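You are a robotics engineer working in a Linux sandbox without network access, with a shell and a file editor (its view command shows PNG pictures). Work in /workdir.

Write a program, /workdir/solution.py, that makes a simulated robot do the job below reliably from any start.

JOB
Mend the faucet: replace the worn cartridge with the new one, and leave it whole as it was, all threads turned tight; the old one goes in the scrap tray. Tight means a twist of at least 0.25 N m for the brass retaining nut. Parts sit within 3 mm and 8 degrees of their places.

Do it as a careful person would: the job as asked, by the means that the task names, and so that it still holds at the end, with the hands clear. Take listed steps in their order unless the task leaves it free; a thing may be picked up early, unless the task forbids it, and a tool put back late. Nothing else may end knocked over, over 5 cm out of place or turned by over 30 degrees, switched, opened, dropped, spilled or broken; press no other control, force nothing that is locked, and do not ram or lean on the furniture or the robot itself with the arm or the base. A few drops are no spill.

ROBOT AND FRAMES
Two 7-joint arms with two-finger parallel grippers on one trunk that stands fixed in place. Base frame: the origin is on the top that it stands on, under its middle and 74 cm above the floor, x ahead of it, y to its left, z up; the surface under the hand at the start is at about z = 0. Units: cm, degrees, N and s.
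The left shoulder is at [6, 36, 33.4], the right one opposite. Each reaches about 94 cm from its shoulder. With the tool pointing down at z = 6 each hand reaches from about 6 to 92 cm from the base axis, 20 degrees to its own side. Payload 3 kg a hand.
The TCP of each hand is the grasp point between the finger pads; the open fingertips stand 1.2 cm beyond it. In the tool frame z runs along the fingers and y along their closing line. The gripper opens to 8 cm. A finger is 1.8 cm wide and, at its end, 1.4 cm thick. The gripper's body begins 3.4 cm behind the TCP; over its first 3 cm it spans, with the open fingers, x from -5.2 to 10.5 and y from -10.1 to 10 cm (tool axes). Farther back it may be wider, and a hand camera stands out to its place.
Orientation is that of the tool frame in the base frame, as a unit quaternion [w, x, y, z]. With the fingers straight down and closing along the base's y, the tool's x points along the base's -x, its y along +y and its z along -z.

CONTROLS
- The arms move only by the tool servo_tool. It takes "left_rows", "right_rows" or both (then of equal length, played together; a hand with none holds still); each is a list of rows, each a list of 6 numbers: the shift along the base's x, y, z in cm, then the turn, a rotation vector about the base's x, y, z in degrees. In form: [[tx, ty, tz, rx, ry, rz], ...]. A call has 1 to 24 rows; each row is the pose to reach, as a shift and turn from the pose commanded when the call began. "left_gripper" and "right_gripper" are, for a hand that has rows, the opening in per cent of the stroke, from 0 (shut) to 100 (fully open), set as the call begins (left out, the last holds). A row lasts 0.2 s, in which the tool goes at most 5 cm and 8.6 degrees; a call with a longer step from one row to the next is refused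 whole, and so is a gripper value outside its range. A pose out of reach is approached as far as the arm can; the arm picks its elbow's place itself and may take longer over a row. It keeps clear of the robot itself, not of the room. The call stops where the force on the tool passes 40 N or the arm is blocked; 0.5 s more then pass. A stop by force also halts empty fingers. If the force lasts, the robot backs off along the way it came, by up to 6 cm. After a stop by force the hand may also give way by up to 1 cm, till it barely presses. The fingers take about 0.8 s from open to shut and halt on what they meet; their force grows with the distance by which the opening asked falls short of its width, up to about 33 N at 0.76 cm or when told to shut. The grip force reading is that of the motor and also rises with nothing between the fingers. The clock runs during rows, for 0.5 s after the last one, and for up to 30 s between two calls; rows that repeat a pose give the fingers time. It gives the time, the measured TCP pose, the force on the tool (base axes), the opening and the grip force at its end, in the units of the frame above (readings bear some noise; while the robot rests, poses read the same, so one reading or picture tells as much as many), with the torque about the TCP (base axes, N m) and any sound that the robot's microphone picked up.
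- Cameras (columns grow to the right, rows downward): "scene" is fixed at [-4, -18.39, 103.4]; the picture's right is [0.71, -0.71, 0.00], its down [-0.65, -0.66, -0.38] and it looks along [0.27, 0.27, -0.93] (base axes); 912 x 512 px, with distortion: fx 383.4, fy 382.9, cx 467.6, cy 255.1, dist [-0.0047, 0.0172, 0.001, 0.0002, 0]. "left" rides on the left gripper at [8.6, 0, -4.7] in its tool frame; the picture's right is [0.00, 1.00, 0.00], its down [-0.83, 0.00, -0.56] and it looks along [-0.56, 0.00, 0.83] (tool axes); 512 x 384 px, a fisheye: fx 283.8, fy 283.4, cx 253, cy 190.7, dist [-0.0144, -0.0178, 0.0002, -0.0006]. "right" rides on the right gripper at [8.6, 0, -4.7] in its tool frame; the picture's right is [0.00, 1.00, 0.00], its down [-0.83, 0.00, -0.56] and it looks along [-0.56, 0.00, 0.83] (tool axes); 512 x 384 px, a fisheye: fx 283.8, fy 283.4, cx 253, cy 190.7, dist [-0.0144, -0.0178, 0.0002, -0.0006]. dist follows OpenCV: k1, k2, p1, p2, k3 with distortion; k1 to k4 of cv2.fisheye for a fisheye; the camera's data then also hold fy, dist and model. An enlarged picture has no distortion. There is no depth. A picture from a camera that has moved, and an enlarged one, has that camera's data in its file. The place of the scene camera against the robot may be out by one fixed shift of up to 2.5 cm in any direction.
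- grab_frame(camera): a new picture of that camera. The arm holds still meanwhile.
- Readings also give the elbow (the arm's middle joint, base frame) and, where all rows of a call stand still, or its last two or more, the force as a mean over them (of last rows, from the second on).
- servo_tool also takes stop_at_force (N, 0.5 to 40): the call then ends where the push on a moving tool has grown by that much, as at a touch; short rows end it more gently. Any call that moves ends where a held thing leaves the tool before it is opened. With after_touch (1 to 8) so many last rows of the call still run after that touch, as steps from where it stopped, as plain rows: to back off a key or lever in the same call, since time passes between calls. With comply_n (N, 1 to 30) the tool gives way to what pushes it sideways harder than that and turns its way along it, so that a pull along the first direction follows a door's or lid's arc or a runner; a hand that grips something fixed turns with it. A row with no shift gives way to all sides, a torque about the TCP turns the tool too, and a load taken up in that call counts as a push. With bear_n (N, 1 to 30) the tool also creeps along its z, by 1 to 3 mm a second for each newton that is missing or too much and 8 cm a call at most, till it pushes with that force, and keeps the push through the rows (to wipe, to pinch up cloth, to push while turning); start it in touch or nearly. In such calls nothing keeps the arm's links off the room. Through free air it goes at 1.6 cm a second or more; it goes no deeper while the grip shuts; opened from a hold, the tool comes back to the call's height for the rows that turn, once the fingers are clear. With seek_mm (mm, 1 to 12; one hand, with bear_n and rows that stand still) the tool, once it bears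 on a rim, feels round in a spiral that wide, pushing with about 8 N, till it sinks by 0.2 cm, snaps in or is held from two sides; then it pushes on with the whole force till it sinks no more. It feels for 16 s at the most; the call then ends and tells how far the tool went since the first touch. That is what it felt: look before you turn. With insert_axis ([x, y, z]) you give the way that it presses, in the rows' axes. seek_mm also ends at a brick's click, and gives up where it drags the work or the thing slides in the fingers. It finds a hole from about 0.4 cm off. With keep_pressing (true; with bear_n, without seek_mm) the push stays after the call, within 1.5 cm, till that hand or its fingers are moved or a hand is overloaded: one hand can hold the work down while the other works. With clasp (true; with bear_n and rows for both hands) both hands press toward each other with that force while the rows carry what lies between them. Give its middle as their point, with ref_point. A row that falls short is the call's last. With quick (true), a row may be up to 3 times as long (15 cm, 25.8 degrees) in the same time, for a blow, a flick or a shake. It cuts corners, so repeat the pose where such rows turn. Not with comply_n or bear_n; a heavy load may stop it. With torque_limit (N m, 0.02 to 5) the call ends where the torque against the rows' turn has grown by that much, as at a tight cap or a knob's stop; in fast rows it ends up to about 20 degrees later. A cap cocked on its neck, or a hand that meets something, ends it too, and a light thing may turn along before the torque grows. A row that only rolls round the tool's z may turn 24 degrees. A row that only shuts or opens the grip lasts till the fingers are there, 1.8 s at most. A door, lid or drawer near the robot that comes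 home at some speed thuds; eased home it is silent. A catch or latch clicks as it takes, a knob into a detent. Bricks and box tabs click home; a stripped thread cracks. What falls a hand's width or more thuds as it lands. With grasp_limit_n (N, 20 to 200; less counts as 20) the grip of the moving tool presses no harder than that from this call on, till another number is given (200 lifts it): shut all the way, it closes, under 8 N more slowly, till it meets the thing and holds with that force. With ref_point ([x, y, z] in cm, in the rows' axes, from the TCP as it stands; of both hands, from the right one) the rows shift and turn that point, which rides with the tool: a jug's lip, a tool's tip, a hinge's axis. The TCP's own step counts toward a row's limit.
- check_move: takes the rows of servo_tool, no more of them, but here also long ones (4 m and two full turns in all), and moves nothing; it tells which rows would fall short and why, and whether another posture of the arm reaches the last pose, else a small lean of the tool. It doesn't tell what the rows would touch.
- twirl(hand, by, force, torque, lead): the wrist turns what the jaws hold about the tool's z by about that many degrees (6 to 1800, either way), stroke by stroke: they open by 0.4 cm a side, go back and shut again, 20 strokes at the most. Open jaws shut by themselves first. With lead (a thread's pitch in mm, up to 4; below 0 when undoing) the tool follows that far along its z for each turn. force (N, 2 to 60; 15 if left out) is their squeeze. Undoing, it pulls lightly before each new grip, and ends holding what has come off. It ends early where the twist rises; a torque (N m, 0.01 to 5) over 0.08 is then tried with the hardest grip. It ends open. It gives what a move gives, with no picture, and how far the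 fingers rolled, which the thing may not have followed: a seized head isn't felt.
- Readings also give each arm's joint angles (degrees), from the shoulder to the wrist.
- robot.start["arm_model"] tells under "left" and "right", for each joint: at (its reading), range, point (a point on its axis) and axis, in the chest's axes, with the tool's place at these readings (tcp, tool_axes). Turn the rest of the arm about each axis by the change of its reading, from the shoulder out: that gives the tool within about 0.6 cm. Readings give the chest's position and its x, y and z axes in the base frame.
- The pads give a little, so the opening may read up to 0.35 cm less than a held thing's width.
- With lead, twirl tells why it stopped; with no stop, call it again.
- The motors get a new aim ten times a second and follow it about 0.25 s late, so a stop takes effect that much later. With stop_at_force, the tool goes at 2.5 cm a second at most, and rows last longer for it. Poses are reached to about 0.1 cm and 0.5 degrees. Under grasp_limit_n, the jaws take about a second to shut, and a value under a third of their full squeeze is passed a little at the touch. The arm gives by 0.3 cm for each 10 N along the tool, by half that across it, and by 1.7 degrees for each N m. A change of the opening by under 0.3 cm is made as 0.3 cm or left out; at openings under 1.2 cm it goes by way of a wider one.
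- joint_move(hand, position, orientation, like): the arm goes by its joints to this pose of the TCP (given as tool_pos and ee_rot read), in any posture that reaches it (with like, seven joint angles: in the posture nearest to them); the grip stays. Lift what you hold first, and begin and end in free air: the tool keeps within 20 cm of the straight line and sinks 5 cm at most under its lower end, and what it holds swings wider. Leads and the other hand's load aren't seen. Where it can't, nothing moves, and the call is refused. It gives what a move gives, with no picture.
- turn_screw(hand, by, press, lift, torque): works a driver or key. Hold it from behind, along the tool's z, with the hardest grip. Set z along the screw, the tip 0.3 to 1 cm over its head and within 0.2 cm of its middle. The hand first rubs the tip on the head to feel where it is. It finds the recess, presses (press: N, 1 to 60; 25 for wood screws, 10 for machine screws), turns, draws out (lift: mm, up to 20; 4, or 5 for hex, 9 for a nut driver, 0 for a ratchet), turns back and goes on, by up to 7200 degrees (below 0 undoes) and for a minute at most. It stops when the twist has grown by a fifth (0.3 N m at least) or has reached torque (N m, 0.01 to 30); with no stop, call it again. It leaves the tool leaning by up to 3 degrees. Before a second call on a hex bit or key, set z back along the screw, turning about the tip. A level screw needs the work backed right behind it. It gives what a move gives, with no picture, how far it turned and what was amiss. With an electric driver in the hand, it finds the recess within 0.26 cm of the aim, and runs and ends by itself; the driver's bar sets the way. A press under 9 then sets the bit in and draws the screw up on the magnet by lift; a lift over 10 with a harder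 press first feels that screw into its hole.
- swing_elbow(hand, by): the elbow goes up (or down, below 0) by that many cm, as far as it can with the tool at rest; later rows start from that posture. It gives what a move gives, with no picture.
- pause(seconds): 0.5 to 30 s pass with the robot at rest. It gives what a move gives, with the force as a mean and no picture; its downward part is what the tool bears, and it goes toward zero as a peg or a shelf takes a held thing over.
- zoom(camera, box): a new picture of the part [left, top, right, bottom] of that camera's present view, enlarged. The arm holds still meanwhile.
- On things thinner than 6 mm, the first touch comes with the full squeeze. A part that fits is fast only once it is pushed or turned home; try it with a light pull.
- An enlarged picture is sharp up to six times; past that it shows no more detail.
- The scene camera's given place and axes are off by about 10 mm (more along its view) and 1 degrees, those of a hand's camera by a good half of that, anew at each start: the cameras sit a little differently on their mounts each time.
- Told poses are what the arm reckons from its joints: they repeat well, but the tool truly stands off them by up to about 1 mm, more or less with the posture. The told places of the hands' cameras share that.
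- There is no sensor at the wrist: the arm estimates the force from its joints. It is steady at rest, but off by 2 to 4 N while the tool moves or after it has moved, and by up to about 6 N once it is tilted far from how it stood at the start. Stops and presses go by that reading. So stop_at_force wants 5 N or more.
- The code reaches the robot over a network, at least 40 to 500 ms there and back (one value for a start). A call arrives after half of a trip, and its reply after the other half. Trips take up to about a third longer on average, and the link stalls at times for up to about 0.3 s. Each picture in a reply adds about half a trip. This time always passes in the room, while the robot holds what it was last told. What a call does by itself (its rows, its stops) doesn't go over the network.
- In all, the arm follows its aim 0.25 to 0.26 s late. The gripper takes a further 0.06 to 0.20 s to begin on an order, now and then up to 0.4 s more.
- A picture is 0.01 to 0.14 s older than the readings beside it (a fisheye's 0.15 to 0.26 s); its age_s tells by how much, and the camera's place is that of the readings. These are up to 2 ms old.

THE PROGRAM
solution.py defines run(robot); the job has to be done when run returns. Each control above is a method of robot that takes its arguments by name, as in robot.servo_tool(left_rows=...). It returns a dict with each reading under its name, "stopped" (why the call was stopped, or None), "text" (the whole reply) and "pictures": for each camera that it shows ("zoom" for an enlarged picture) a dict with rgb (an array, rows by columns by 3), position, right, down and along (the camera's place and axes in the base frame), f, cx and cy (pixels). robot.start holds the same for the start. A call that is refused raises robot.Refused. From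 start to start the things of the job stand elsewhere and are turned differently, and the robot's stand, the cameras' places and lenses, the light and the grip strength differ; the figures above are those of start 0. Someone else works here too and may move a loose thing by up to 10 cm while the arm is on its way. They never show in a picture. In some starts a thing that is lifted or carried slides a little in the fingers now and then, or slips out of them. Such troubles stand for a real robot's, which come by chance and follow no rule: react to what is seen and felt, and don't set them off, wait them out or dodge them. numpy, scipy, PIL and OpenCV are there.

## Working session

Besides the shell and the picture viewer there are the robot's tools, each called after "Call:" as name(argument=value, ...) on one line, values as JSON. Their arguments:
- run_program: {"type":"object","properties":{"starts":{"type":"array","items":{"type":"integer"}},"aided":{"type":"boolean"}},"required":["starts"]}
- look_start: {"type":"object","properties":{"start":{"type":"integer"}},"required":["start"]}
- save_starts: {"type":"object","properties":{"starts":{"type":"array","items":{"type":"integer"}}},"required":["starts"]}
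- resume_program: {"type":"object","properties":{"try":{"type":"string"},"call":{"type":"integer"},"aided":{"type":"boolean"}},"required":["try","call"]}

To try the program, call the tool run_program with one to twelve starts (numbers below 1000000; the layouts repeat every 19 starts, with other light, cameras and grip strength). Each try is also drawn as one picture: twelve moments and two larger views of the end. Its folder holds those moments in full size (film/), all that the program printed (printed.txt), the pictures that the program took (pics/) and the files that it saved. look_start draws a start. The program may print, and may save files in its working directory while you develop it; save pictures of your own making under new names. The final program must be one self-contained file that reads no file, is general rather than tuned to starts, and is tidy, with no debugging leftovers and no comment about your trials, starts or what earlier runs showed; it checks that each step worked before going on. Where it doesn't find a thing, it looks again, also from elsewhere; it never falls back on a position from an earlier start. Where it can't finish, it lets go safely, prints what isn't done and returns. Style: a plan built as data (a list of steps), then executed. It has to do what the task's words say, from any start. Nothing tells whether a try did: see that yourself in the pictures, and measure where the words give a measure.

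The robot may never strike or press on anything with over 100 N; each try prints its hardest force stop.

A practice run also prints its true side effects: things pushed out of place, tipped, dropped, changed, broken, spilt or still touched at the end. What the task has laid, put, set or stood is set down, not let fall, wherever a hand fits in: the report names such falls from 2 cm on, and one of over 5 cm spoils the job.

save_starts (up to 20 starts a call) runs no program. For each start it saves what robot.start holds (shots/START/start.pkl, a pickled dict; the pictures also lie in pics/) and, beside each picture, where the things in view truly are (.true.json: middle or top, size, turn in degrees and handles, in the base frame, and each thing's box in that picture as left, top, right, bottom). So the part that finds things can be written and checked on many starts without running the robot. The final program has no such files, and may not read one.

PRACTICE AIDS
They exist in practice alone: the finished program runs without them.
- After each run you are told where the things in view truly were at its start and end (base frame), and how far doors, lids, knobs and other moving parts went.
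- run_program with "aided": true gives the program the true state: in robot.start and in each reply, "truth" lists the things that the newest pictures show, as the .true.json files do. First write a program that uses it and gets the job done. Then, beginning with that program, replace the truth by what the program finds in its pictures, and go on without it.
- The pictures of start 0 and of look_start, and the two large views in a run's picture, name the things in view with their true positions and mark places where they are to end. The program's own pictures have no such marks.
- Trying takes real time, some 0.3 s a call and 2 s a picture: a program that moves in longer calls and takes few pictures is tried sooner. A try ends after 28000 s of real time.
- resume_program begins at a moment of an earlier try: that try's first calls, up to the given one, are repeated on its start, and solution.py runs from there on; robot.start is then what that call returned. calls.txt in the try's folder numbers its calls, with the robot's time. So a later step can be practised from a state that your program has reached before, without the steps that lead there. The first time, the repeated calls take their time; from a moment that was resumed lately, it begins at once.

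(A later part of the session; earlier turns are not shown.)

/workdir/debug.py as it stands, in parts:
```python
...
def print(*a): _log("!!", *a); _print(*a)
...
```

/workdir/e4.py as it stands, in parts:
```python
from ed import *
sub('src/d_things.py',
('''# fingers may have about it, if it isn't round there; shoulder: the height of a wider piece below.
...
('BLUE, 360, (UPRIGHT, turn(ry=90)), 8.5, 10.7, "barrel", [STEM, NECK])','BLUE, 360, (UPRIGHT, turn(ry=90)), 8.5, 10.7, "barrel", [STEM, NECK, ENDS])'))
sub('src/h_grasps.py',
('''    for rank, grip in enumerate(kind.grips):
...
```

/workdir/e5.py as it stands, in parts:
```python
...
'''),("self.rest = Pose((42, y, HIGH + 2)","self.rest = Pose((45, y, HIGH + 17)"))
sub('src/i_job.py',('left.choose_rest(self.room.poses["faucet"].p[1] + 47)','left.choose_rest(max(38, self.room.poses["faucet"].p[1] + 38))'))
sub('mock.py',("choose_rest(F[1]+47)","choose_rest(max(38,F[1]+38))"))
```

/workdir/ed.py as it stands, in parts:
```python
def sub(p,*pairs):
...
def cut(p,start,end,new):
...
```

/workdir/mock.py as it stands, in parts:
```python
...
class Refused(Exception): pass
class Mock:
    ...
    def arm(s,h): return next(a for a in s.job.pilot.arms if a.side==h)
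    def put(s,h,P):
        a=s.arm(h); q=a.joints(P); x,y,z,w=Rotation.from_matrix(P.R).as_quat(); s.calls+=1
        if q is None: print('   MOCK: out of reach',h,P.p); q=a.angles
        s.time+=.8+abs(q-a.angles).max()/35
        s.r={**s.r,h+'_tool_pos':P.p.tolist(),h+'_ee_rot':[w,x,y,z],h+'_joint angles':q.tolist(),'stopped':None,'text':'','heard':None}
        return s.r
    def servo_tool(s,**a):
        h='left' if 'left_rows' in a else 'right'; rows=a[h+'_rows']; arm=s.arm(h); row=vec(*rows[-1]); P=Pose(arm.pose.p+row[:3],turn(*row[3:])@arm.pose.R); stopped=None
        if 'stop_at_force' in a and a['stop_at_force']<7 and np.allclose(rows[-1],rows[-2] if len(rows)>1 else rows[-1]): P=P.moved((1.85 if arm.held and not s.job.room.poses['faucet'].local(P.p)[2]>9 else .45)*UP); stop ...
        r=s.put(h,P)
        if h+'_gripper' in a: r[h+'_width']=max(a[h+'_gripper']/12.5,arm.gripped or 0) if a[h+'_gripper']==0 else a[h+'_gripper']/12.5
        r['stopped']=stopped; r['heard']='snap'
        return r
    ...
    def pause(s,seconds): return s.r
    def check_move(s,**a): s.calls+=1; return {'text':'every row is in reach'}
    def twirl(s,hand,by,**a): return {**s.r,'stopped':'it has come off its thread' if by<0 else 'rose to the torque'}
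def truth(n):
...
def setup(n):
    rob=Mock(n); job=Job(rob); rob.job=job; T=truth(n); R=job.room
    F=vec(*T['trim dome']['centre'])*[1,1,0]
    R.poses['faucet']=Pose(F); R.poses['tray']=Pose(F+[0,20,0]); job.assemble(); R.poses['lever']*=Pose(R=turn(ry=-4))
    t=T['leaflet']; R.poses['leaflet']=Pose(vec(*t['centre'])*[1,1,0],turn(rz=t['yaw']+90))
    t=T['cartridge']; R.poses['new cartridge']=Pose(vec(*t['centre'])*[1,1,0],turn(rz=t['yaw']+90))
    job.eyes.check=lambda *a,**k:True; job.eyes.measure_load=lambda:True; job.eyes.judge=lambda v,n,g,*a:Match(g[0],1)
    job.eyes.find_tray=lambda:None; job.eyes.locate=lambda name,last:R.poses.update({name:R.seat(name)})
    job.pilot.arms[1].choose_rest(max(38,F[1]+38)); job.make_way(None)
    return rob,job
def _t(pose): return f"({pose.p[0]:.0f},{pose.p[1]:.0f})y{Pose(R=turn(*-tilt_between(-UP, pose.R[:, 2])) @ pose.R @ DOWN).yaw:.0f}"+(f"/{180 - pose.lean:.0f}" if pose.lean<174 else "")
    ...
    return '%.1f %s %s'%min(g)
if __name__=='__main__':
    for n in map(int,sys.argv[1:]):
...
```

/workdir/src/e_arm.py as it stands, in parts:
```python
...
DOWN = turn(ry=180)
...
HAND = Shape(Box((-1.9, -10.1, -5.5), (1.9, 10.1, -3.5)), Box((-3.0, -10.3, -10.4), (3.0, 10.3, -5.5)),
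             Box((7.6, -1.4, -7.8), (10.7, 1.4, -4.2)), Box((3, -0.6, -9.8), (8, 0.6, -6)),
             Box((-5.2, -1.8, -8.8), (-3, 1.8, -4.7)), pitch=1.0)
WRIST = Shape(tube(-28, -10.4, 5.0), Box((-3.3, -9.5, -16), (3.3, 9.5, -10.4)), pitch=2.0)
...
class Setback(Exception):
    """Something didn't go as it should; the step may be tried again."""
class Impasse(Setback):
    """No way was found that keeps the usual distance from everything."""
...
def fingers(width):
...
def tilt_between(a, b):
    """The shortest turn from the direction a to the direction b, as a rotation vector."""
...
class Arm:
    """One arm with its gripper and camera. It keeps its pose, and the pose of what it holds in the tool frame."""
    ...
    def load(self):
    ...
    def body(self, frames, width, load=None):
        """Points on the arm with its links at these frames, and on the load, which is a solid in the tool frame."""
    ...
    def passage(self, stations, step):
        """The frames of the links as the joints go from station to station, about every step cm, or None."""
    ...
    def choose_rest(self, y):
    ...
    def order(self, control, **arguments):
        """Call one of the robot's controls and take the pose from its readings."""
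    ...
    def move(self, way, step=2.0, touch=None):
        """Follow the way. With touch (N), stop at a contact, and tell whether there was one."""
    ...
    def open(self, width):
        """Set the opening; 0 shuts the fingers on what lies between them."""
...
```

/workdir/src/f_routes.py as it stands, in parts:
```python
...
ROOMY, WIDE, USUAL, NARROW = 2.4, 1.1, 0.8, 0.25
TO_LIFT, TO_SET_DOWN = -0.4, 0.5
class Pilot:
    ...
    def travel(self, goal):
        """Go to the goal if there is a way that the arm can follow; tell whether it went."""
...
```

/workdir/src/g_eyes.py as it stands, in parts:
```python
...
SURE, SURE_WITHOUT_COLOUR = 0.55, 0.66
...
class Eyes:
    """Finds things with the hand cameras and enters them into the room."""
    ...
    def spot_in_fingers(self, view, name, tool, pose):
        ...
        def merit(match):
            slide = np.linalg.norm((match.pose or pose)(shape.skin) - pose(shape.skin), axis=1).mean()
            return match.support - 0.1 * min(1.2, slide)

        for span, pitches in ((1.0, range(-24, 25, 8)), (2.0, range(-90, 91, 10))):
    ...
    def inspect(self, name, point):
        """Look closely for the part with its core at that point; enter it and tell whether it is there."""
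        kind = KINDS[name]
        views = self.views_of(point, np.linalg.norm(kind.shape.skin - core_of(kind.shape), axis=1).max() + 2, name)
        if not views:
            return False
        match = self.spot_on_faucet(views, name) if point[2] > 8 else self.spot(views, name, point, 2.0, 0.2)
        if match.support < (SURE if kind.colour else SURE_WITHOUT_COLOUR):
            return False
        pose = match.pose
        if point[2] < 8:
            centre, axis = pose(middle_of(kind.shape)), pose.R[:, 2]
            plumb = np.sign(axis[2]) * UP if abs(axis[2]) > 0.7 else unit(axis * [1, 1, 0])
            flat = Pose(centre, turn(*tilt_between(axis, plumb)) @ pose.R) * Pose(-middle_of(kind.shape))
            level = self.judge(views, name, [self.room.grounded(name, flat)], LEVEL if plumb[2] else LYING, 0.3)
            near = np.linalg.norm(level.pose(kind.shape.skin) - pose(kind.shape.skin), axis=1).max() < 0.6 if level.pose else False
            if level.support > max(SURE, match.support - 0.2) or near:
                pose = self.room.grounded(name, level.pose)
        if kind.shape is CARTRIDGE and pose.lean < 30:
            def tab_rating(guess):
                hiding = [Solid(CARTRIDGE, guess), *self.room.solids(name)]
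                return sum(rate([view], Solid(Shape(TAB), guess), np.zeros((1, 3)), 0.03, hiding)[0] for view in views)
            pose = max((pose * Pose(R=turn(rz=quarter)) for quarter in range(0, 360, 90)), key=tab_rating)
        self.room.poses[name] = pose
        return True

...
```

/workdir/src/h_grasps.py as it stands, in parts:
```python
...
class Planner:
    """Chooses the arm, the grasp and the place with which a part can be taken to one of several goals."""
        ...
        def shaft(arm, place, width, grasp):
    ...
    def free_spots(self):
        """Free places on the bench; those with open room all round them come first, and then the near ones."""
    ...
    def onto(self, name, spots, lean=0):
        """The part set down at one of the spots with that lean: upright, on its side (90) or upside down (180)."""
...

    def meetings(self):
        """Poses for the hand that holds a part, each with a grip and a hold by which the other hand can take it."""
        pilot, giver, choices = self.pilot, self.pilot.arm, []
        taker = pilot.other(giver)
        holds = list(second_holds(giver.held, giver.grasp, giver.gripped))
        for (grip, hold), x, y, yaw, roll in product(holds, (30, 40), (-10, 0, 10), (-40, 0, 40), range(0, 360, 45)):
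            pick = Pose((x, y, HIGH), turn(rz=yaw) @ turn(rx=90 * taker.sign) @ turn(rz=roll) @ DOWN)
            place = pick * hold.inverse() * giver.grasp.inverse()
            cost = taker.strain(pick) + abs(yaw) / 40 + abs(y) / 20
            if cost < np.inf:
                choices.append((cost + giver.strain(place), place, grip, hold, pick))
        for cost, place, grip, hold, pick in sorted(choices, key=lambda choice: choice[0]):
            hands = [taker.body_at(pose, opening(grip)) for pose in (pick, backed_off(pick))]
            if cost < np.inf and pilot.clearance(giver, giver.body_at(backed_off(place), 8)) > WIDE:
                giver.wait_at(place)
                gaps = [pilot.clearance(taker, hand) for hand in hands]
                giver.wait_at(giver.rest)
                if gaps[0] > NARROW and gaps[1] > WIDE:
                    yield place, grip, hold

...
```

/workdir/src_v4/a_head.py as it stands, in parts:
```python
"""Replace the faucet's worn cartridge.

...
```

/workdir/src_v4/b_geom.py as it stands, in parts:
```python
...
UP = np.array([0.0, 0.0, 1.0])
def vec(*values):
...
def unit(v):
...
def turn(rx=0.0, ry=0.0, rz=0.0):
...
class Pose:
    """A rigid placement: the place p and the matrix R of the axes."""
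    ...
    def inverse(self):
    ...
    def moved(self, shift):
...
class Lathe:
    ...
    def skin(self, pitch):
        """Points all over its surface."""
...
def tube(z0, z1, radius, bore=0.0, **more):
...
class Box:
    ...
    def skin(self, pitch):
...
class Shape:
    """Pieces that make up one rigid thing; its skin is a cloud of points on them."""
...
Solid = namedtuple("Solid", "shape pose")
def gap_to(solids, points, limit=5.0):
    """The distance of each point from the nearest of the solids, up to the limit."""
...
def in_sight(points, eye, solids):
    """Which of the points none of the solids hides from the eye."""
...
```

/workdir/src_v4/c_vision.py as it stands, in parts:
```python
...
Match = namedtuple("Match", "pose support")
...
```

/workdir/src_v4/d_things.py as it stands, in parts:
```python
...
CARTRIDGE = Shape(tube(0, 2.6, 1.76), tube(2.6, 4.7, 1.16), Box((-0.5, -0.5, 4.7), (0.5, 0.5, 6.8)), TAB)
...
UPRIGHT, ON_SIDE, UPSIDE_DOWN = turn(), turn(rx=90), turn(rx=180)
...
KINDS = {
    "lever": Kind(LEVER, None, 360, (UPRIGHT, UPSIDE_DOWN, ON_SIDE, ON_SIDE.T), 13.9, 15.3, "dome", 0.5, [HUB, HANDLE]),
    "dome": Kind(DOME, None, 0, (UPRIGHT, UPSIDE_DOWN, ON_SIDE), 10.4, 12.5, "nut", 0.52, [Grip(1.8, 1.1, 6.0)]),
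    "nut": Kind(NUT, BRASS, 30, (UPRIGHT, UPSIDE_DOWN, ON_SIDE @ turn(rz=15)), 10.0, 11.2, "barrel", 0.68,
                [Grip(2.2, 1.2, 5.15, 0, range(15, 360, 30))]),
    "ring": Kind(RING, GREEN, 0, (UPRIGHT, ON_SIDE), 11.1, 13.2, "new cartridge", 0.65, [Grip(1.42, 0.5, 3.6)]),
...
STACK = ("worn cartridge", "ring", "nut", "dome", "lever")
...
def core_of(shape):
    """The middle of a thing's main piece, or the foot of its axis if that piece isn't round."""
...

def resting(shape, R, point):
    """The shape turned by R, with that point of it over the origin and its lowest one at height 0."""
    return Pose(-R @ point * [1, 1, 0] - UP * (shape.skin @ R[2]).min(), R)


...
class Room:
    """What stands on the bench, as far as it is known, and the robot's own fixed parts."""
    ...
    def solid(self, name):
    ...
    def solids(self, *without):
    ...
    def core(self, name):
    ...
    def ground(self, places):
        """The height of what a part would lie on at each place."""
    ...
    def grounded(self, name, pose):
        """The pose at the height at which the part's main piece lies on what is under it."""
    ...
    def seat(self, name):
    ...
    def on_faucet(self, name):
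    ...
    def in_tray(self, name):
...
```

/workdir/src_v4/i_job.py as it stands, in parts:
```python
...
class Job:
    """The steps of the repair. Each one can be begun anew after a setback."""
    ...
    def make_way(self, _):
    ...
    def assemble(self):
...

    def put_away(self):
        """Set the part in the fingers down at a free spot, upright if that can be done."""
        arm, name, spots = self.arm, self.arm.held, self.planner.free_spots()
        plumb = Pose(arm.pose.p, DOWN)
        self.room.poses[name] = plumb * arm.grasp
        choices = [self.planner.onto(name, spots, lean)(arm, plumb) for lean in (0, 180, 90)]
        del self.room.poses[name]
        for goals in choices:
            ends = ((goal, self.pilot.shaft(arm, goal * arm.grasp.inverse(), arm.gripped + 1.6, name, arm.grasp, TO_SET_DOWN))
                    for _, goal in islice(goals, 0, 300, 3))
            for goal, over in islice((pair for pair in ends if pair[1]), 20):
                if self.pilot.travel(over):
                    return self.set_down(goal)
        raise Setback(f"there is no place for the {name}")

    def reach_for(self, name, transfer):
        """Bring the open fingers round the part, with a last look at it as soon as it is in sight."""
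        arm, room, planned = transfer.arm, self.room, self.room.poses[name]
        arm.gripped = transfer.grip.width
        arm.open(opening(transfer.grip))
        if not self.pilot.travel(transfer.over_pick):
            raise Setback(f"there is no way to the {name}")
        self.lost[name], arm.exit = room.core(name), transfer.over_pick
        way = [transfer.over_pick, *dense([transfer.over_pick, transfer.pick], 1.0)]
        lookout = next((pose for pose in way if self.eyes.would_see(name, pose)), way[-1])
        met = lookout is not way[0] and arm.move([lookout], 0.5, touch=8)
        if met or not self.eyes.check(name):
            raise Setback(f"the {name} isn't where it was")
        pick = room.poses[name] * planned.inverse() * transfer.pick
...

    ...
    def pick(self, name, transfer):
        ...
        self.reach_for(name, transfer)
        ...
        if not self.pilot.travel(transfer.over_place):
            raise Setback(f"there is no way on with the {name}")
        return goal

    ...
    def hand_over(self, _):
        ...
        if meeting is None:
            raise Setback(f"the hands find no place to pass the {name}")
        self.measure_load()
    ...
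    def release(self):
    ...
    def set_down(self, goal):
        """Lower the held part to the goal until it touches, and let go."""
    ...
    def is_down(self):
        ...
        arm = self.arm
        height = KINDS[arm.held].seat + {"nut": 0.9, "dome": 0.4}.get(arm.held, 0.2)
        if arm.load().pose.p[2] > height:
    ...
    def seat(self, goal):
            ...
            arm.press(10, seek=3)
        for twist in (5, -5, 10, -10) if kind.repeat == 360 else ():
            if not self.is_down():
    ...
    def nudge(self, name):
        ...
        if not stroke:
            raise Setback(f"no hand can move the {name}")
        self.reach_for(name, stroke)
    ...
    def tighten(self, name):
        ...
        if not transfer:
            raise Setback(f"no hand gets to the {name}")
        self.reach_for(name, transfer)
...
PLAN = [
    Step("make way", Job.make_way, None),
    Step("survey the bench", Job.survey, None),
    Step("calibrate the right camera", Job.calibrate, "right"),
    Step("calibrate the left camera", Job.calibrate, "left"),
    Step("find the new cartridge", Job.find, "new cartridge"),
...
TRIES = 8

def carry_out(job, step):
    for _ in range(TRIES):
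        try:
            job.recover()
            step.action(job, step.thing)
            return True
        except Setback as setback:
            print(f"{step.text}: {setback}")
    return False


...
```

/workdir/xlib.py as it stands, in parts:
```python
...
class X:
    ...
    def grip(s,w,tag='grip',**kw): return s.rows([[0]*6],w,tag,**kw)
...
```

```bash
cd /workdir && cat > fuzz.py <<'E'
"""kinematic stand-in with a true world and chance troubles: looks for dead ends in the logic"""
from mock import *
import mock as _m
from mock import _t
import traceback, io, contextlib
Planner.transfer=_m._tr
PARTS=STACK+('new cartridge',)
class World(Mock):
    def __init__(s,n,seed,p):
        super().__init__(n); s.rng=np.random.default_rng(seed); s.p=p; s.W=Room(); s.grip={}; s.tight=False; s.events=[]; s.worst=(9,''); s.troubles=0
    def note(s,*a): s.events.append(' '.join(map(str,a)))
    def chance(s,k):
        hit=s.troubles<s.p['most'] and s.rng.random()<s.p[k]; s.troubles+=hit; return hit
    def tool(s,h):
        w,x,y,z=s.r[h+'_ee_rot']; return Pose(s.r[h+'_tool_pos'],Rotation.from_quat([x,y,z,w]).as_matrix())
    def true(s,name):
        for h,(n,g) in s.grip.items():
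            if n==name: return s.tool(h)*g
        return s.W.poses[name]
    def lay(s,name,near,R,scatter):
        k=KINDS[name]; s.W.poses.pop(name,None)
        for i in range(2000):
            at=near*[1,1,0]+np.r_[s.rng.normal(0,scatter+i/100,2),0]
            P=s.W.grounded(name,resting(k.shape,R,core_of(k.shape)).moved(at)); pts=P(k.shape.skin)
            if 2<at[0]<60 and gap_to(s.W.solids(),pts[pts[:,2]>P(k.shape.skin)[:,2].min()+.15]).min()>0.05 and np.ptp(s.W.ground(P(k.shape.pieces[0].skin(.5))))==0: break
        s.W.poses[name]=P
    def drop(s,h):
        name=s.grip[h][0]; P=s.true(name); del s.grip[h]; k=KINDS[name]; s.r[h+'_width']=0.0
        if np.linalg.norm((P.p-s.W.poses['faucet'].p)[:2])<.5 and P.p[2]<k.mouth+2 and s.rng.random()<.6: s.settle(name,P,True); s.note('DROP home',name); return
        low=P.p[2]<5; way=UPRIGHT if s.rng.random()<(.6 if low else .25) else k.ways[s.rng.integers(len(k.ways))]
        s.lay(name,P.p,turn(rz=s.rng.uniform(0,360))@way,.5 if low else 5); s.note('DROP',name,s.W.core(name).round(1),f'lean {s.W.poses[name].lean:.0f}')
    def settle(s,name,P,force=False):
        k=KINDS[name]; F=s.W.poses['faucet']
        if force or np.linalg.norm((P.p-F.p)[:2])<.6 and P.p[2]>8:
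            s.W.poses[name]=Pose(F.p+UP*(k.seat+.4*(name=='nut')),turn(rz=P.yaw)); return
        z=P.R[2,2]; a=P.R[:,2]; goal=UP if z>(.85 if k.shape is CARTRIDGE else .7) else -UP if z<-.7 and k.shape is not CARTRIDGE else unit(a*[1,1,0])
        R=turn(*tilt_between(a,goal))@P.R; fall=P(k.shape.skin)[:,2].min()-s.W.ground(P(core_of(k.shape))[None])[0]
        if fall>2: s.note('FALL',name,round(fall,1))
        s.lay(name,P(core_of(k.shape)),R,.02)
    def contact(s,h,P):
        pts=P(fingers(round(s.r[h+'_width'],1)).skin); F=s.W.poses['faucet']
        if h in s.grip:
            n,g=s.grip[h]; Q=P*g; pts=np.r_[pts,Q(KINDS[n].shape.skin)]
            if np.linalg.norm((Q.p-F.p)[:2])<1 and Q.p[2]>7: return Q.p[2]<KINDS[n].seat+.4*(n=='nut')+s.jam
        elif s.r[h+'_width']<.3 and s.nudged(h,P): return True
        return (pts[:,2]-s.W.ground(pts)).min()<0
    jam=0; pushing=None
    def nudged(s,h,P):
        for n in PARTS:
            if n in s.W.poses and not s.pushing and gap_to([s.W.solid(n)],P(fingers(0).skin)).min()<.03: s.pushing=n; return True
    def watch(s,h,frames):
        a=s.arm(h); pts=np.concatenate([a.body(f,s.r[h+'_width']) for f in frames])
        for n in s.W.poses:
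            g=gap_to([s.W.solid(n)],pts,1).min()
            if g<-.15 and n!='leaflet' and n!=a.held: s.note('HIT',n,round(g,1))
    def servo_tool(s,**a):
        h='left' if 'left_rows' in a else 'right'; arm=s.arm(h); stopped=None; start=P=arm.pose
        for row in a[h+'_rows']:
            row=vec(*row); N=Pose(arm.pose.p+row[:3],turn(*row[3:])@arm.pose.R)
            if 'stop_at_force' in a and N.p[2]<P.p[2]-.01 and s.contact(h,N): stopped='touch'; break
            P=N
        if s.pushing and not stopped and np.linalg.norm((P.p-start.p)[:2])>.5:
            n=s.pushing; Q=s.W.poses[n]; d=(P.p-start.p)*[1,1,0]; R=Q.R
            if a.get('stop_at_force',0)>20:
                if KINDS[n].shape is not CARTRIDGE and abs(Q.lean-90)<30: R=turn(*90*unit(np.cross(UP,d)))@R; d=unit(d)*2
                s.settle(n,Pose(R=R@Q.R.T).moved(Q.p+d-R@Q.R.T@Q.p)*Q); s.note('pushed',n,s.W.core(n).round(1))
        if P.p[2]>start.p[2]+.5: s.pushing=None
        if 'bear_n' in a: s.jam=s.jam*(s.rng.random()<.5)
        r=s.put(h,P); r['stopped']=stopped
        if h+'_gripper' in a:
            w=a[h+'_gripper']/12.5
            if w and h in s.grip:
                n=s.grip[h][0]; Q=s.true(n); del s.grip[h]; s.jam=0
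                if not any(m==n for m,_ in s.grip.values()): s.settle(n,Q)
            elif h in s.grip: w=r[h+'_width']
            elif not w and arm.gripped:
                for n in PARTS:
                    Q=s.true(n)
                    if s.job.lost and n not in s.job.lost and n in s.W.poses: continue
                    if gap_to([Solid(KINDS[n].shape,Q)],P(np.array([[0,y*arm.gripped/2*.97,z] for y in(-1,1) for z in (0,.9)]))).min()<.25 and r[h+'_width']>arm.gripped:
                        s.grip[h]=(n,P.inverse()*Q); s.W.poses.pop(n,None); w=arm.gripped; s.tight&=n!='nut'; break
            r[h+'_width']=w
        elif h in s.grip and len(s.grip)==1 and P.p[2]>start.p[2]+1.5: s.trouble(h,P)
        return r
    def trouble(s,h,P):
        n,g=s.grip[h]
        if s.chance('drop'): s.drop(h)
        elif s.chance('slide'):
            t=s.rng.uniform(-25,25); d=vec(s.rng.uniform(-.5,.5),0,s.rng.uniform(-.3,.5)); s.grip[h]=(n,Pose(d,turn(ry=t))*g); s.note('SLIDE',n,round(t),d.round(1))
        elif s.chance('jam'): s.jam=s.rng.uniform(.3,1.5); s.note('JAM',n,round(s.jam,1))
    def joint_move(s,hand,position,orientation,like):
        a=s.arm(hand); w,x,y,z=orientation; P=Pose(position,Rotation.from_quat([x,y,z,w]).as_matrix())
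        fr=a.passage([a.pose,P],2)
        if fr is None: raise Refused('out of reach')
        s.watch(hand,fr); r=s.put(hand,P)
        if hand in s.grip and len(s.grip)==1 and s.rng.random()<.4: s.trouble(hand,P)
        return r
    def check_move(s,**a):
        s.calls+=1; h='left' if 'left_rows' in a else 'right'; arm=s.arm(h); bad=[]
        col=[Solid(Shape(tube(0,21,9.3),pitch=9),Pose((6,y,0))) for y in(-36,36)]
        for i,row in enumerate(a[h+'_rows']):
            P=Pose(arm.pose.p+row[:3],turn(*row[3:])@arm.pose.R)
            if gap_to(col,P(np.r_[HAND.skin,WRIST.skin])).min()<s.p['keep']: bad.append(i+1)
        return {'text':f'would fall short (row {bad[0]}: the arm would meet the body' if bad else 'every row is in reach'}
    def twirl(s,hand,by,**a):
        F=s.W.poses['faucet']; P=s.tool(hand)
        if by<0:
            if hand not in s.grip:
                s.grip[hand]=('nut',P.inverse()*s.W.poses.pop('nut')); s.put(hand,P.moved(UP)); s.r[hand+'_width']=5.15
            return {**s.r,'stopped':'it has come off its thread'}
        s.W.poses['nut']=Pose(F.p+10*UP,s.W.poses['nut'].R); s.tight=True
        return {**s.r,'stopped':'rose to the torque'}
class Dummy:
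    def __init__(s,arm,point,radius): s.pose=arm.pose*arm.lens; s.point,s.radius=point,radius; s.fingers=[None]+([arm.load()] if arm.held else [])
def _look(self,point=None,radius=None):
    self.order(self.robot.pause,seconds=.5); return Dummy(self,point,radius)
Arm.look=_look
import dev as _d
_d.search=lambda *a,**k:[]; _d.rate=lambda *a,**k:[0]
def _see(self,views,name,near,span,noise=.04):
    w=self.pilot.arm.robot; k=KINDS[name]; P=w.true(name); pts=P(k.shape.pieces[0].skin(1.0))
    if np.linalg.norm(P(core_of(k.shape))[:2]-near[:2])>span or abs(P(core_of(k.shape))[2]-near[2])>4.5: return Match(None,0.)
    if k.grips and max(in_sight(pts,v.pose.p,w.W.solids(name,*STACK,'barrel')).mean() for v in views)<.6: return Match(None,0.)
    return Match(P.moved(np.r_[w.rng.normal(0,noise,2),0])*Pose(R=turn(rz=w.rng.normal(0,.5))),.9)
Eyes.spot=lambda self,views,name,centre,span,step,ways=None:_see(self,views,name,centre,span*1.2,step/3)
Eyes.spot_on_faucet=lambda self,views,name:_see(self,views,name,self.room.seat(name).p+2*UP,1.5)
Eyes.spot_in_fingers=lambda self,view,name,tool,pose:Match(self.pilot.arm.robot.true(name),.9)
Eyes.judge=lambda self,views,name,guesses,doubt,reach,axes=None:Match(self.pilot.arm.robot.true(name),.9) if axes is not None else _see(self,views,name,guesses[0](core_of(KINDS[name].shape)),1.2)
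_reach=Job.reach_for
def _reach2(self,name,t):
    w=self.robot
    if name in w.W.poses and not w.W.on_faucet(name) and not w.W.in_tray(name) and w.chance('moved'):
        P=w.W.poses[name]; a=w.rng.uniform(0,360); c=w.W.core(name)
        for i in range(50):
            w.lay(name,c+w.rng.uniform(3,10)*turn(rz=a+i*47)[:,0],turn(rz=w.rng.uniform(-30,30))@P.R,.01)
            if gap_to(w.W.solids(name),w.W.poses[name](KINDS[name].shape.skin)).min()>1 and not w.W.in_tray(name): break
        w.note('MOVED',name,w.W.core(name).round(1))
    return _reach(self,name,t)
Job.reach_for=_reach2
_tr=Planner.transfer
def _tr3(self,name,goals,*a,**k):
    t0=time.time(); t=_tr(self,name,goals,*a,**k); dt=time.time()-t0
    self.pilot.arm.robot.note(f"plan {name} {dt:.0f}s",t and f"{t.arm.side[0].upper()} w{t.grip.width} "+_t(t.pick)+">"+_t(t.place)); return t
Planner.transfer=_tr3
P0=dict(drop=.05,slide=.08,jam=.03,moved=.12,most=3,keep=1.0)
def world(seed,p=P0):
    n=seed%19; rob=World(n,seed,p); job=Job(rob); rob.job=job; T=truth(n); R=job.room
    F=vec(*T['trim dome']['centre'])*[1,1,0]
    R.poses['faucet']=Pose(F); R.poses['tray']=Pose(F+[0,20,0]); job.assemble(); R.poses['lever']*=Pose(R=turn(ry=-4))
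    t=T['leaflet']; R.poses['leaflet']=Pose(vec(*t['centre'])*[1,1,0],turn(rz=t['yaw']+90))
    t=T['cartridge']; R.poses['new cartridge']=Pose(vec(*t['centre'])*[1,1,0],turn(rz=t['yaw']+90))*Pose((.2,0,0))
    rob.W.poses=dict(R.poses); job.pilot.arms[1].choose_rest(max(38,F[1]+38)); job.make_way(None); job.pilot.arm=job.pilot.arms[1]
    return rob,job
def once(seed,p=P0,limit=900):
    rob,job=world(seed,p); t0=time.time(); ok=True
    _d.print=lambda *a:rob.note('!!',*a)
    import signal
    def bell(*a): raise TimeoutError()
    signal.signal(signal.SIGALRM,bell); signal.alarm(limit)
    try:
        for step in PLAN[5:]:
            if not carry_out(job,step): ok=False; break
    except Exception: rob.note(traceback.format_exc()); ok=False
    signal.alarm(0)
    ok=ok and rob.tight and not rob.grip and rob.W.in_tray('worn cartridge') and all(rob.W.on_faucet(n) for n in PARTS[1:])
    flags=[e for e in rob.events if e[:3] in('DRO','SLI','JAM','MOV','HIT','FAL')]
    open(f'fz/{seed}.txt','w').write('\n'.join(rob.events)+'\n')
    print('ok  ' if ok else 'FAIL',seed,f'L{seed%19} {time.time()-t0:.0f}s',rob.calls,'; '.join(dict.fromkeys(flags)),'' if ok else '=> '+[e for e in rob.events if e[:2] in('!!','Tr')][-1][-150:],flush=True)
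    return rob,job
if __name__=='__main__':
    for a in sys.argv[1:]:
        lo,hi=(a.split('-')+[a])[:2]
        for seed in range(int(lo),int(hi)+1): once(seed)
E
mkdir -p fz; export OMP_NUM_THREADS=1 OPENBLAS_NUM_THREADS=1; (timeout 400 python3 fuzz.py 0-2 > f0.txt 2>&1 &) ; timeout 400 python3 fuzz.py 3-5; cat f0.txt
```

```text
   MOCK: out of reach left [ 42.663 -30.091   2.474]
   MOCK: out of reach left [ 42.663 -30.091   1.774]
   MOCK: out of reach left [ 42.663 -30.091   1.774]
   MOCK: out of reach left [ 42.5 -30.    5.8]
   MOCK: out of reach left [ 42.5 -30.    5.8]
   MOCK: out of reach left [ 42.5 -30.    5.8]
ok   3 L3 51s 265 SLIDE dome 24 [-0.2  0.  -0. ]; DROP new cartridge [35.3  7.5  1.3] lean 0 
ok   4 L4 52s 252 SLIDE nut 21 [ 0.2  0.  -0. ]; MOVED dome [ 34.1 -35.9   1.5] 
ok   5 L5 56s 272 SLIDE lever -6 [-0.1  0.  -0.3]; JAM dome 1.1; DROP nut [ 40.4 -33.    2.5] lean 90 
ok   0 L0 65s 312 DROP lever [29.4 -3.4  1.9] lean 90; SLIDE new cartridge -8 [-0.1  0.   0.5]; JAM ring 0.7 
```

```bash
cd /workdir && python3 - <<'E'
from ed import *
cut('src/i_job.py','    def put_away(self):','    def reach_for(','''    def put_away(self):
        """Set the part in the fingers down at a free spot; if there is no way to any, lower it where the hand is."""
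        arm = self.arm
        for goal, over in self.planner.resting_places():
            if self.pilot.travel(over):
                return self.set_down(goal)
        if self.pilot.margin > NARROW:
            raise Impasse(f"there is no place for the {arm.held}")
        arm.exit = arm.pose
        arm.move([arm.pose.moved(-arm.pose.p[2] * UP)], 0.25, touch=6)
        self.release()

''')
sub('src/i_job.py',
('raise Setback(f"there is no way to the {name}")','raise Impasse(f"there is no way to the {name}")'),
('raise Setback(f"there is no way on with the {name}")','raise Impasse(f"there is no way on with the {name}")'),
('raise Setback(f"the hands find no place to pass the {name}")','raise Impasse(f"the hands find no place to pass the {name}")'),
('raise Setback(f"no hand can move the {name}")','raise Impasse(f"no hand can move the {name}")'),
('raise Setback(f"no hand gets to the {name}")','raise Impasse(f"no hand gets to the {name}")'),
('{"nut": 0.9, "dome": 0.4}','{"nut": 0.9, "ring": 0.8, "dome": 0.4}'),
('if kind.repeat == 360 else ():','if kind.repeat == 360 else (0,):'),
('''def carry_out(job, step):
    for _ in range(TRIES):
''','''def carry_out(job, step):
    """Try the step until it is done; after each impasse, the arms may pass things more closely."""
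    job.pilot.margin = USUAL
    for _ in range(TRIES):
'''),
('''            print(f"{step.text}: {setback}")
''','''            print(f"{step.text}: {setback}")
            job.pilot.margin = max(NARROW, job.pilot.margin - 0.3 * isinstance(setback, Impasse))
'''))
sub('src/h_grasps.py',
('''    def meetings(self):
''','''    def resting_places(self):
        """Poses on the bench for the held part, upright ones first, each with the tool pose in free air over it."""
        arm, name = self.pilot.arm, self.pilot.arm.held
        plumb, spots, width = Pose(arm.pose.p, DOWN), self.free_spots(), arm.gripped + 1.6

        def over(goal):
            place = goal * arm.grasp.inverse()
            lift = np.clip(0.2 - place(fingers(round(width, 1)).skin)[:, 2].min(), 0, 1.5)
            return self.pilot.shaft(arm, place.moved(lift * UP), width, name, arm.grasp, TO_SET_DOWN)

        self.room.poses[name] = plumb * arm.grasp
        choices = [self.onto(name, spots, lean)(arm, plumb) for lean in (0, 180, 90)]
        del self.room.poses[name]
        for goals in choices:
            ends = ((goal, over(goal)) for _, goal in islice(goals, 0, 300, 3))
            yield from islice((pair for pair in ends if pair[1]), 20)

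    def meetings(self):
'''))
sub('src/g_eyes.py',
('''            near = np.linalg.norm(level.pose(kind.shape.skin) - pose(kind.shape.skin), axis=1).max() < 0.6 if level.pose else False
            if level.support > max(SURE, match.support - 0.2) or near:
''','''            if level.support > max(SURE, match.support - 0.2) or level.pose and travel_of(kind.shape, pose, level.pose) < 0.5:
'''),
('''            slide = np.linalg.norm((match.pose or pose)(shape.skin) - pose(shape.skin), axis=1).mean()
            return match.support - 0.1 * min(1.2, slide)
''','''            return match.support - 0.1 * min(1.2, travel_of(shape, pose, match.pose or pose))
'''))
sub('src/d_things.py',
('''def resting(shape, R, point):
''','''def travel_of(shape, a, b):
    """How far the shape's points lie apart in the two poses, on average."""
    return np.linalg.norm(a(shape.skin) - b(shape.skin), axis=1).mean()


def resting(shape, R, point):
'''))
E
export OMP_NUM_THREADS=1 OPENBLAS_NUM_THREADS=1; python3 t_92.py | tail -3 | cut -c1-200; sed -i "s/if q is None: print('   MOCK: out of reach',h,P.p); q=a.angles/if q is None: getattr(s,'note',print)('   MOCK: out of reach',h,P.p); q=a.angles/" mock.py; ./build.sh d
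(nohup python3 fuzz.py 100-199 > f0.txt 2>&1 &); (nohup python3 fuzz.py 200-299 > f1.txt 2>&1 &); sleep 240; cat f0.txt f1.txt
```

```text
None
(21,5)y-90 [ 63.636 -32.65   -0.    158.428   0.372  54.22  -27.   ] ['0.8 other [12.0, -23.0, 32.0]', '1.1 other [12.0, -22.0, 33.0]', '1.7 other [12.0, -22.0, 34.0]', '2.3 other [12.0, -21.0, 35.0]'
[<dev.Pose object at 0x7f7f32d6c830>]
1976 solution.py
FAIL 100 L5 141s 273 DROP lever [31.3 -6.7  1.9] lean 90; JAM dome 1.3; SLIDE nut -9 [-0.4  0.   0.3] => !! put on the lever: no hand can move the lever
0.3]; MOVED new cartridge [ 20.4 -18.4   1.3]; SLIDE nut -10 [ 0.5  0.  -0.1] 
ok   200 L10 128s 376 DROP lever [ 29.  -34.6   1.9] lean 90; SLIDE worn cartridge -7 [0.4 0.  0.2]; SLIDE nut 5 [-0.   0.  -0.2] 
```

Call:
run_program(starts=[101,111,95,98,100,102,104,109,112,130,107,96], aided=false)

```text
start 101: the program ran to its end; ended at 1100 s after 610 calls; force stops 0; side effects: none; picture: runs/045_start101/film.png
truly, at the start (base frame, cm): cartridge middle [12.7, -16.7, 3.4], turned 4.0 degrees; faucet lever middle [19.2, 10.0, 14.8], turned -90.0 degrees; trim dome middle [22.5, 10.0, 11.9], turned -90.0 degrees; scrap tray top [22.5, 30.0, 0.4], turned -90.0 degrees; leaflet middle [46.7, 14.5, 13.3], turned -105.0 degrees; scrap tray middle [22.5, 30.0, 1.5], turned -90.0 degrees
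truly, at the end (base frame, cm): cartridge middle [22.3, 10.1, 11.9], turned -90.0 degrees; faucet lever middle [19.2, 10.1, 14.8], turned -90.0 degrees; trim dome middle [22.5, 10.0, 11.9], turned -90.0 degrees; worn cartridge middle [24.3, 29.9, 3.8], turned 134.0 degrees; scrap tray top [22.5, 30.0, 0.4], turned -90.0 degrees
put on the lever: the lever isn't where it was
The faucet is mended.

start 111: the program ran to its end; ended at 940 s after 488 calls; force stops 0; side effects: none; picture: runs/045_start111/film.png
truly, at the start (base frame, cm): cartridge middle [12.2, -23.4, 3.4], turned 98.0 degrees; faucet lever middle [14.2, 5.0, 14.8], turned -90.0 degrees; trim dome middle [17.5, 5.0, 11.9], turned -90.0 degrees; scrap tray top [17.5, 25.0, 0.4], turned -90.0 degrees; leaflet middle [50.9, 15.9, 13.3], turned -90.0 degrees
truly, at the end (base frame, cm): cartridge middle [17.4, 5.0, 11.9], turned -94.0 degrees; faucet lever middle [14.3, 5.1, 14.8], turned -94.0 degrees; trim dome middle [17.5, 5.0, 11.9], turned -93.0 degrees; worn cartridge middle [17.6, 23.5, 3.8], turned -120.0 degrees; scrap tray top [17.5, 25.0, 0.4], turned -90.0 degrees
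put the worn cartridge in the tray: the right arm fell short: out of reach
The faucet is mended.

start 95: the program ran to its end; ended at 957 s after 447 calls; force stops 1, the hardest at 40 N; side effects: none; picture: runs/045_start95/film.png
truly, at the start (base frame, cm): cartridge middle [8.4, -16.1, 3.4], turned -75.0 degrees; faucet lever middle [19.2, 0.0, 14.8], turned -90.0 degrees; trim dome middle [22.5, 0.0, 11.9], turned -90.0 degrees; scrap tray top [22.5, 20.0, 0.4], turned -90.0 degrees; leaflet middle [52.1, 20.3, 13.3], turned -85.0 degrees
truly, at the end (base frame, cm): cartridge middle [22.4, 0.0, 11.9], turned -90.0 degrees; faucet lever middle [19.3, 0.0, 14.8], turned -90.0 degrees; trim dome middle [22.5, 0.0, 11.9], turned -96.0 degrees; worn cartridge middle [22.5, 20.0, 3.8], turned -90.0 degrees; scrap tray top [22.5, 20.0, 0.4], turned -90.0 degrees
The faucet is mended.

start 98: the program ran to its end; ended at 8920 s after 3251 calls; force stops 2, the hardest at 40 N; side effects: none; picture: runs/045_start98/film.png
truly, at the start (base frame, cm): cartridge middle [18.7, -14.3, 3.4], turned -109.0 degrees; faucet lever middle [19.2, 0.0, 14.8], turned -90.0 degrees; trim dome middle [22.5, 0.0, 11.9], turned -90.0 degrees; scrap tray top [22.5, 20.0, 0.4], turned -90.0 degrees; leaflet middle [50.2, 6.5, 13.3], turned -102.0 degrees
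truly, at the end (base frame, cm): cartridge middle [22.2, 0.0, 11.9], turned -92.0 degrees; faucet lever middle [38.4, -49.5, 1.5], turned -149.0 degrees; trim dome middle [22.5, 0.0, 11.9], turned -88.0 degrees; worn cartridge middle [22.5, 20.2, 3.8], turned -90.0 degrees; scrap tray top [22.5, 20.0, 0.4], turned -90.0 degrees
take off the lever: the lever slipped
put on the lever: the left arm was stopped on its way
put on the lever: the lever is nowhere to be seen
put on the lever: the lever isn't in its seat
put on the lever: the lever is nowhere to be seen
put on the lever: the lever is nowhere to be seen
put on the lever: the lever is nowhere to be seen
put on the lever: the lever is nowhere to be seen
put on the lever: the lever is nowhere to be seen
Not done: put on the lever; take the hands away

start 100: the program ran to its end; ended at 853 s after 446 calls; force stops 1, the hardest at 40 N; side effects: none; picture: runs/045_start100/film.png
truly, at the start (base frame, cm): cartridge middle [14.3, -17.8, 3.4], turned -100.0 degrees; faucet lever middle [19.2, 0.0, 14.8], turned -90.0 degrees; trim dome middle [22.5, 0.0, 11.9], turned -90.0 degrees; scrap tray top [22.5, 20.0, 0.4], turned -90.0 degrees; leaflet middle [51.3, 12.8, 13.3], turned -81.0 degrees
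truly, at the end (base frame, cm): cartridge middle [22.3, -0.1, 11.9], turned -91.0 degrees; faucet lever middle [19.2, 0.0, 14.8], turned -91.0 degrees; trim dome middle [22.5, 0.0, 11.9], turned -90.0 degrees; worn cartridge middle [22.5, 20.3, 3.8], turned -91.0 degrees; scrap tray top [22.5, 20.0, 0.4], turned -90.0 degrees
The faucet is mended.

start 102: the program ran to its end; ended at 984 s after 532 calls; force stops 0; side effects: none; picture: runs/045_start102/film.png
truly, at the start (base frame, cm): cartridge middle [14.9, -16.8, 3.4], turned -95.0 degrees; faucet lever middle [19.2, 0.0, 14.8], turned -90.0 degrees; trim dome middle [22.5, 0.0, 11.9], turned -90.0 degrees; scrap tray top [22.5, 20.0, 0.4], turned -90.0 degrees; leaflet middle [49.1, -0.7, 13.3], turned -81.0 degrees; scrap tray middle [22.5, 20.0, 1.5], turned -90.0 degrees
truly, at the end (base frame, cm): cartridge middle [22.4, 0.0, 11.9], turned -91.0 degrees; faucet lever middle [19.2, 0.1, 14.8], turned -91.0 degrees; trim dome middle [22.5, 0.0, 11.9], turned -97.0 degrees; worn cartridge middle [22.5, 20.2, 3.8], turned -90.0 degrees; scrap tray top [22.5, 20.0, 0.4], turned -90.0 degrees
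put on the lever: the lever slipped
The faucet is mended.

start 104: the program ran to its end; ended at 883 s after 445 calls; force stops 0; side effects: none; picture: runs/045_start104/film.png
truly, at the start (base frame, cm): cartridge middle [15.3, -16.5, 3.4], turned 137.0 degrees; faucet lever middle [19.2, 0.0, 14.8], turned -90.0 degrees; trim dome middle [22.5, 0.0, 11.9], turned -90.0 degrees; scrap tray top [22.5, 20.0, 0.4], turned -90.0 degrees; leaflet middle [47.3, 18.6, 13.3], turned -96.0 degrees; scrap tray middle [22.5, 20.0, 1.5], turned -90.0 degrees
truly, at the end (base frame, cm): cartridge middle [22.3, 0.0, 11.9], turned -91.0 degrees; faucet lever middle [19.2, 0.0, 14.8], turned -91.0 degrees; trim dome middle [22.5, 0.0, 11.9], turned -89.0 degrees; worn cartridge middle [22.5, 20.0, 3.8], turned -92.0 degrees; scrap tray top [22.5, 20.0, 0.4], turned -90.0 degrees
The faucet is mended.

start 109: the program ran to its end; ended at 843 s after 443 calls; force stops 1, the hardest at 40 N; side effects: none; picture: runs/045_start109/film.png
truly, at the start (base frame, cm): cartridge middle [28.2, 4.3, 3.4], turned 136.0 degrees; faucet lever middle [14.2, 5.0, 14.8], turned -90.0 degrees; trim dome middle [17.5, 5.0, 11.9], turned -90.0 degrees; scrap tray top [17.5, 25.0, 0.4], turned -90.0 degrees; leaflet middle [48.0, 24.8, 13.3], turned -98.0 degrees
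truly, at the end (base frame, cm): cartridge middle [17.4, 5.0, 11.9], turned -91.0 degrees; faucet lever middle [14.3, 5.1, 14.8], turned -91.0 degrees; trim dome middle [17.5, 5.0, 11.9], turned -91.0 degrees; worn cartridge middle [17.6, 24.7, 3.8], turned -90.0 degrees; scrap tray top [17.5, 25.0, 0.4], turned -90.0 degrees
The faucet is mended.

start 112: the program ran to its end; ended at 2068 s after 1286 calls; force stops 0; side effects: none; picture: runs/045_start112/film.png
truly, at the start (base frame, cm): cartridge middle [33.9, -5.3, 3.4], turned 109.0 degrees; faucet lever middle [19.2, -10.0, 14.8], turned -90.0 degrees; trim dome middle [22.5, -10.0, 11.9], turned -90.0 degrees; scrap tray top [22.5, 10.0, 0.4], turned -90.0 degrees; leaflet middle [54.0, -6.3, 13.3], turned -106.0 degrees
truly, at the end (base frame, cm): cartridge middle [22.2, -10.0, 11.9], turned -91.0 degrees; pressure ring middle [22.5, -10.0, 11.6], turned -89.0 degrees; faucet lever middle [35.2, 25.3, 1.1], turned -47.0 degrees; brass retaining nut middle [27.5, 30.0, 1.3], turned -179.0 degrees; trim dome middle [47.5, 30.0, 1.6], turned -90.0 degrees; worn cartridge middle [22.4, 10.1, 3.8], turned -92.0 degrees; scrap tray top [22.5, 10.0, 0.4], turned -90.0 degrees
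unscrew the nut: the nut slipped
put on the nut: the nut isn't in its seat
put on the nut: the nut slipped
put on the nut: the nut isn't in its seat
put on the nut: the nut isn't in its seat
put on the nut: there is no way on with the nut
put on the nut: the nut isn't in its seat
put on the nut: the nut isn't in its seat
put on the nut: the nut isn't in its seat
Not done: put on the nut; tighten the nut; snap on the dome; put on the lever; take the hands away

start 130: the program ran to its end; ended at 954 s after 479 calls; force stops 0; side effects: none; picture: runs/045_start130/film.png
truly, at the start (base frame, cm): cartridge middle [12.2, -23.4, 3.4], turned 98.0 degrees; faucet lever middle [14.2, 5.0, 14.8], turned -90.0 degrees; trim dome middle [17.5, 5.0, 11.9], turned -90.0 degrees; scrap tray top [17.5, 25.0, 0.4], turned -90.0 degrees; leaflet middle [50.9, 15.9, 13.3], turned -90.0 degrees
truly, at the end (base frame, cm): cartridge middle [17.3, 5.0, 11.9], turned -90.0 degrees; faucet lever middle [14.1, 5.0, 14.8], turned -90.0 degrees; trim dome middle [17.5, 5.0, 11.9], turned -86.0 degrees; worn cartridge middle [17.5, 24.7, 3.8], turned -91.0 degrees; scrap tray top [17.5, 25.0, 0.4], turned -90.0 degrees
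The faucet is mended.

start 107: the program ran to its end; ended at 1115 s after 567 calls; force stops 0; side effects: none; picture: runs/045_start107/film.png
truly, at the start (base frame, cm): cartridge middle [12.7, -12.0, 3.4], turned 134.0 degrees; faucet lever middle [19.2, -10.0, 14.8], turned -90.0 degrees; brass retaining nut middle [22.5, -10.0, 11.2], turned -90.0 degrees; trim dome middle [22.5, -10.0, 11.9], turned -90.0 degrees; worn cartridge middle [22.3, -10.0, 11.9], turned -90.0 degrees; scrap tray top [22.5, 10.0, 0.4], turned -90.0 degrees; leaflet middle [55.4, 9.6, 13.3], turned -97.0 degrees
truly, at the end (base frame, cm): cartridge middle [22.4, -10.0, 11.9], turned -87.0 degrees; faucet lever middle [19.3, -10.1, 14.8], turned -87.0 degrees; brass retaining nut middle [22.5, -10.0, 11.2], turned -83.0 degrees; trim dome middle [22.5, -10.0, 11.9], turned -88.0 degrees; worn cartridge middle [22.3, 10.0, 3.8], turned -92.0 degrees; scrap tray top [22.5, 10.0, 0.4], turned -90.0 degrees
put on the nut: the hand met something on its way to the nut
The faucet is mended.

start 96: the program ran to its end; ended at 336 s after 368 calls; force stops 0; side effects: none; picture: runs/045_start96/film.png
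truly, at the start (base frame, cm): cartridge middle [18.3, -14.8, 3.4], turned -58.0 degrees; faucet lever middle [14.2, 0.0, 14.8], turned -90.0 degrees; brass retaining nut middle [17.5, 0.0, 11.2], turned -90.0 degrees; trim dome middle [17.5, 0.0, 11.9], turned -90.0 degrees; worn cartridge middle [17.3, 0.0, 11.9], turned -90.0 degrees; leaflet middle [44.9, 1.7, 13.3], turned -100.0 degrees
truly, at the end (base frame, cm): cartridge middle [18.3, -14.8, 3.4], turned -58.0 degrees; faucet lever middle [14.2, 0.0, 14.8], turned -90.0 degrees; brass retaining nut middle [17.5, 0.0, 11.2], turned -90.0 degrees; trim dome middle [17.5, 0.0, 11.9], turned -90.0 degrees; worn cartridge middle [17.3, 0.0, 11.9], turned -90.0 degrees; scrap tray top [17.5, 20.0, 0.4], turned -90.0 degrees
calibrate the right camera: the right camera doesn't see the dots of the lever
calibrate the right camera: the right camera doesn't see the dots of the lever
calibrate the right camera: the right camera doesn't see the dots of the lever
calibrate the right camera: the right camera doesn't see the dots of the lever
calibrate the right camera: the right camera doesn't see the dots of the lever
calibrate the right camera: the right camera doesn't see the dots of the lever
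calibrate the right camera: the right camera doesn't see the dots of the lever
calibrate the right camera: the right camera doesn't see the dots of the lever
Not done: calibrate the right camera; calibrate the left camera; find the new cartridge; take off the lever; take off the dome; unscrew the nut; take off the ring; put the worn cartridge in the tray; put in the new cartridge; put on the ring; put on the nut; tighten the nut; snap on the dome; put on the lever; take the hands away
```

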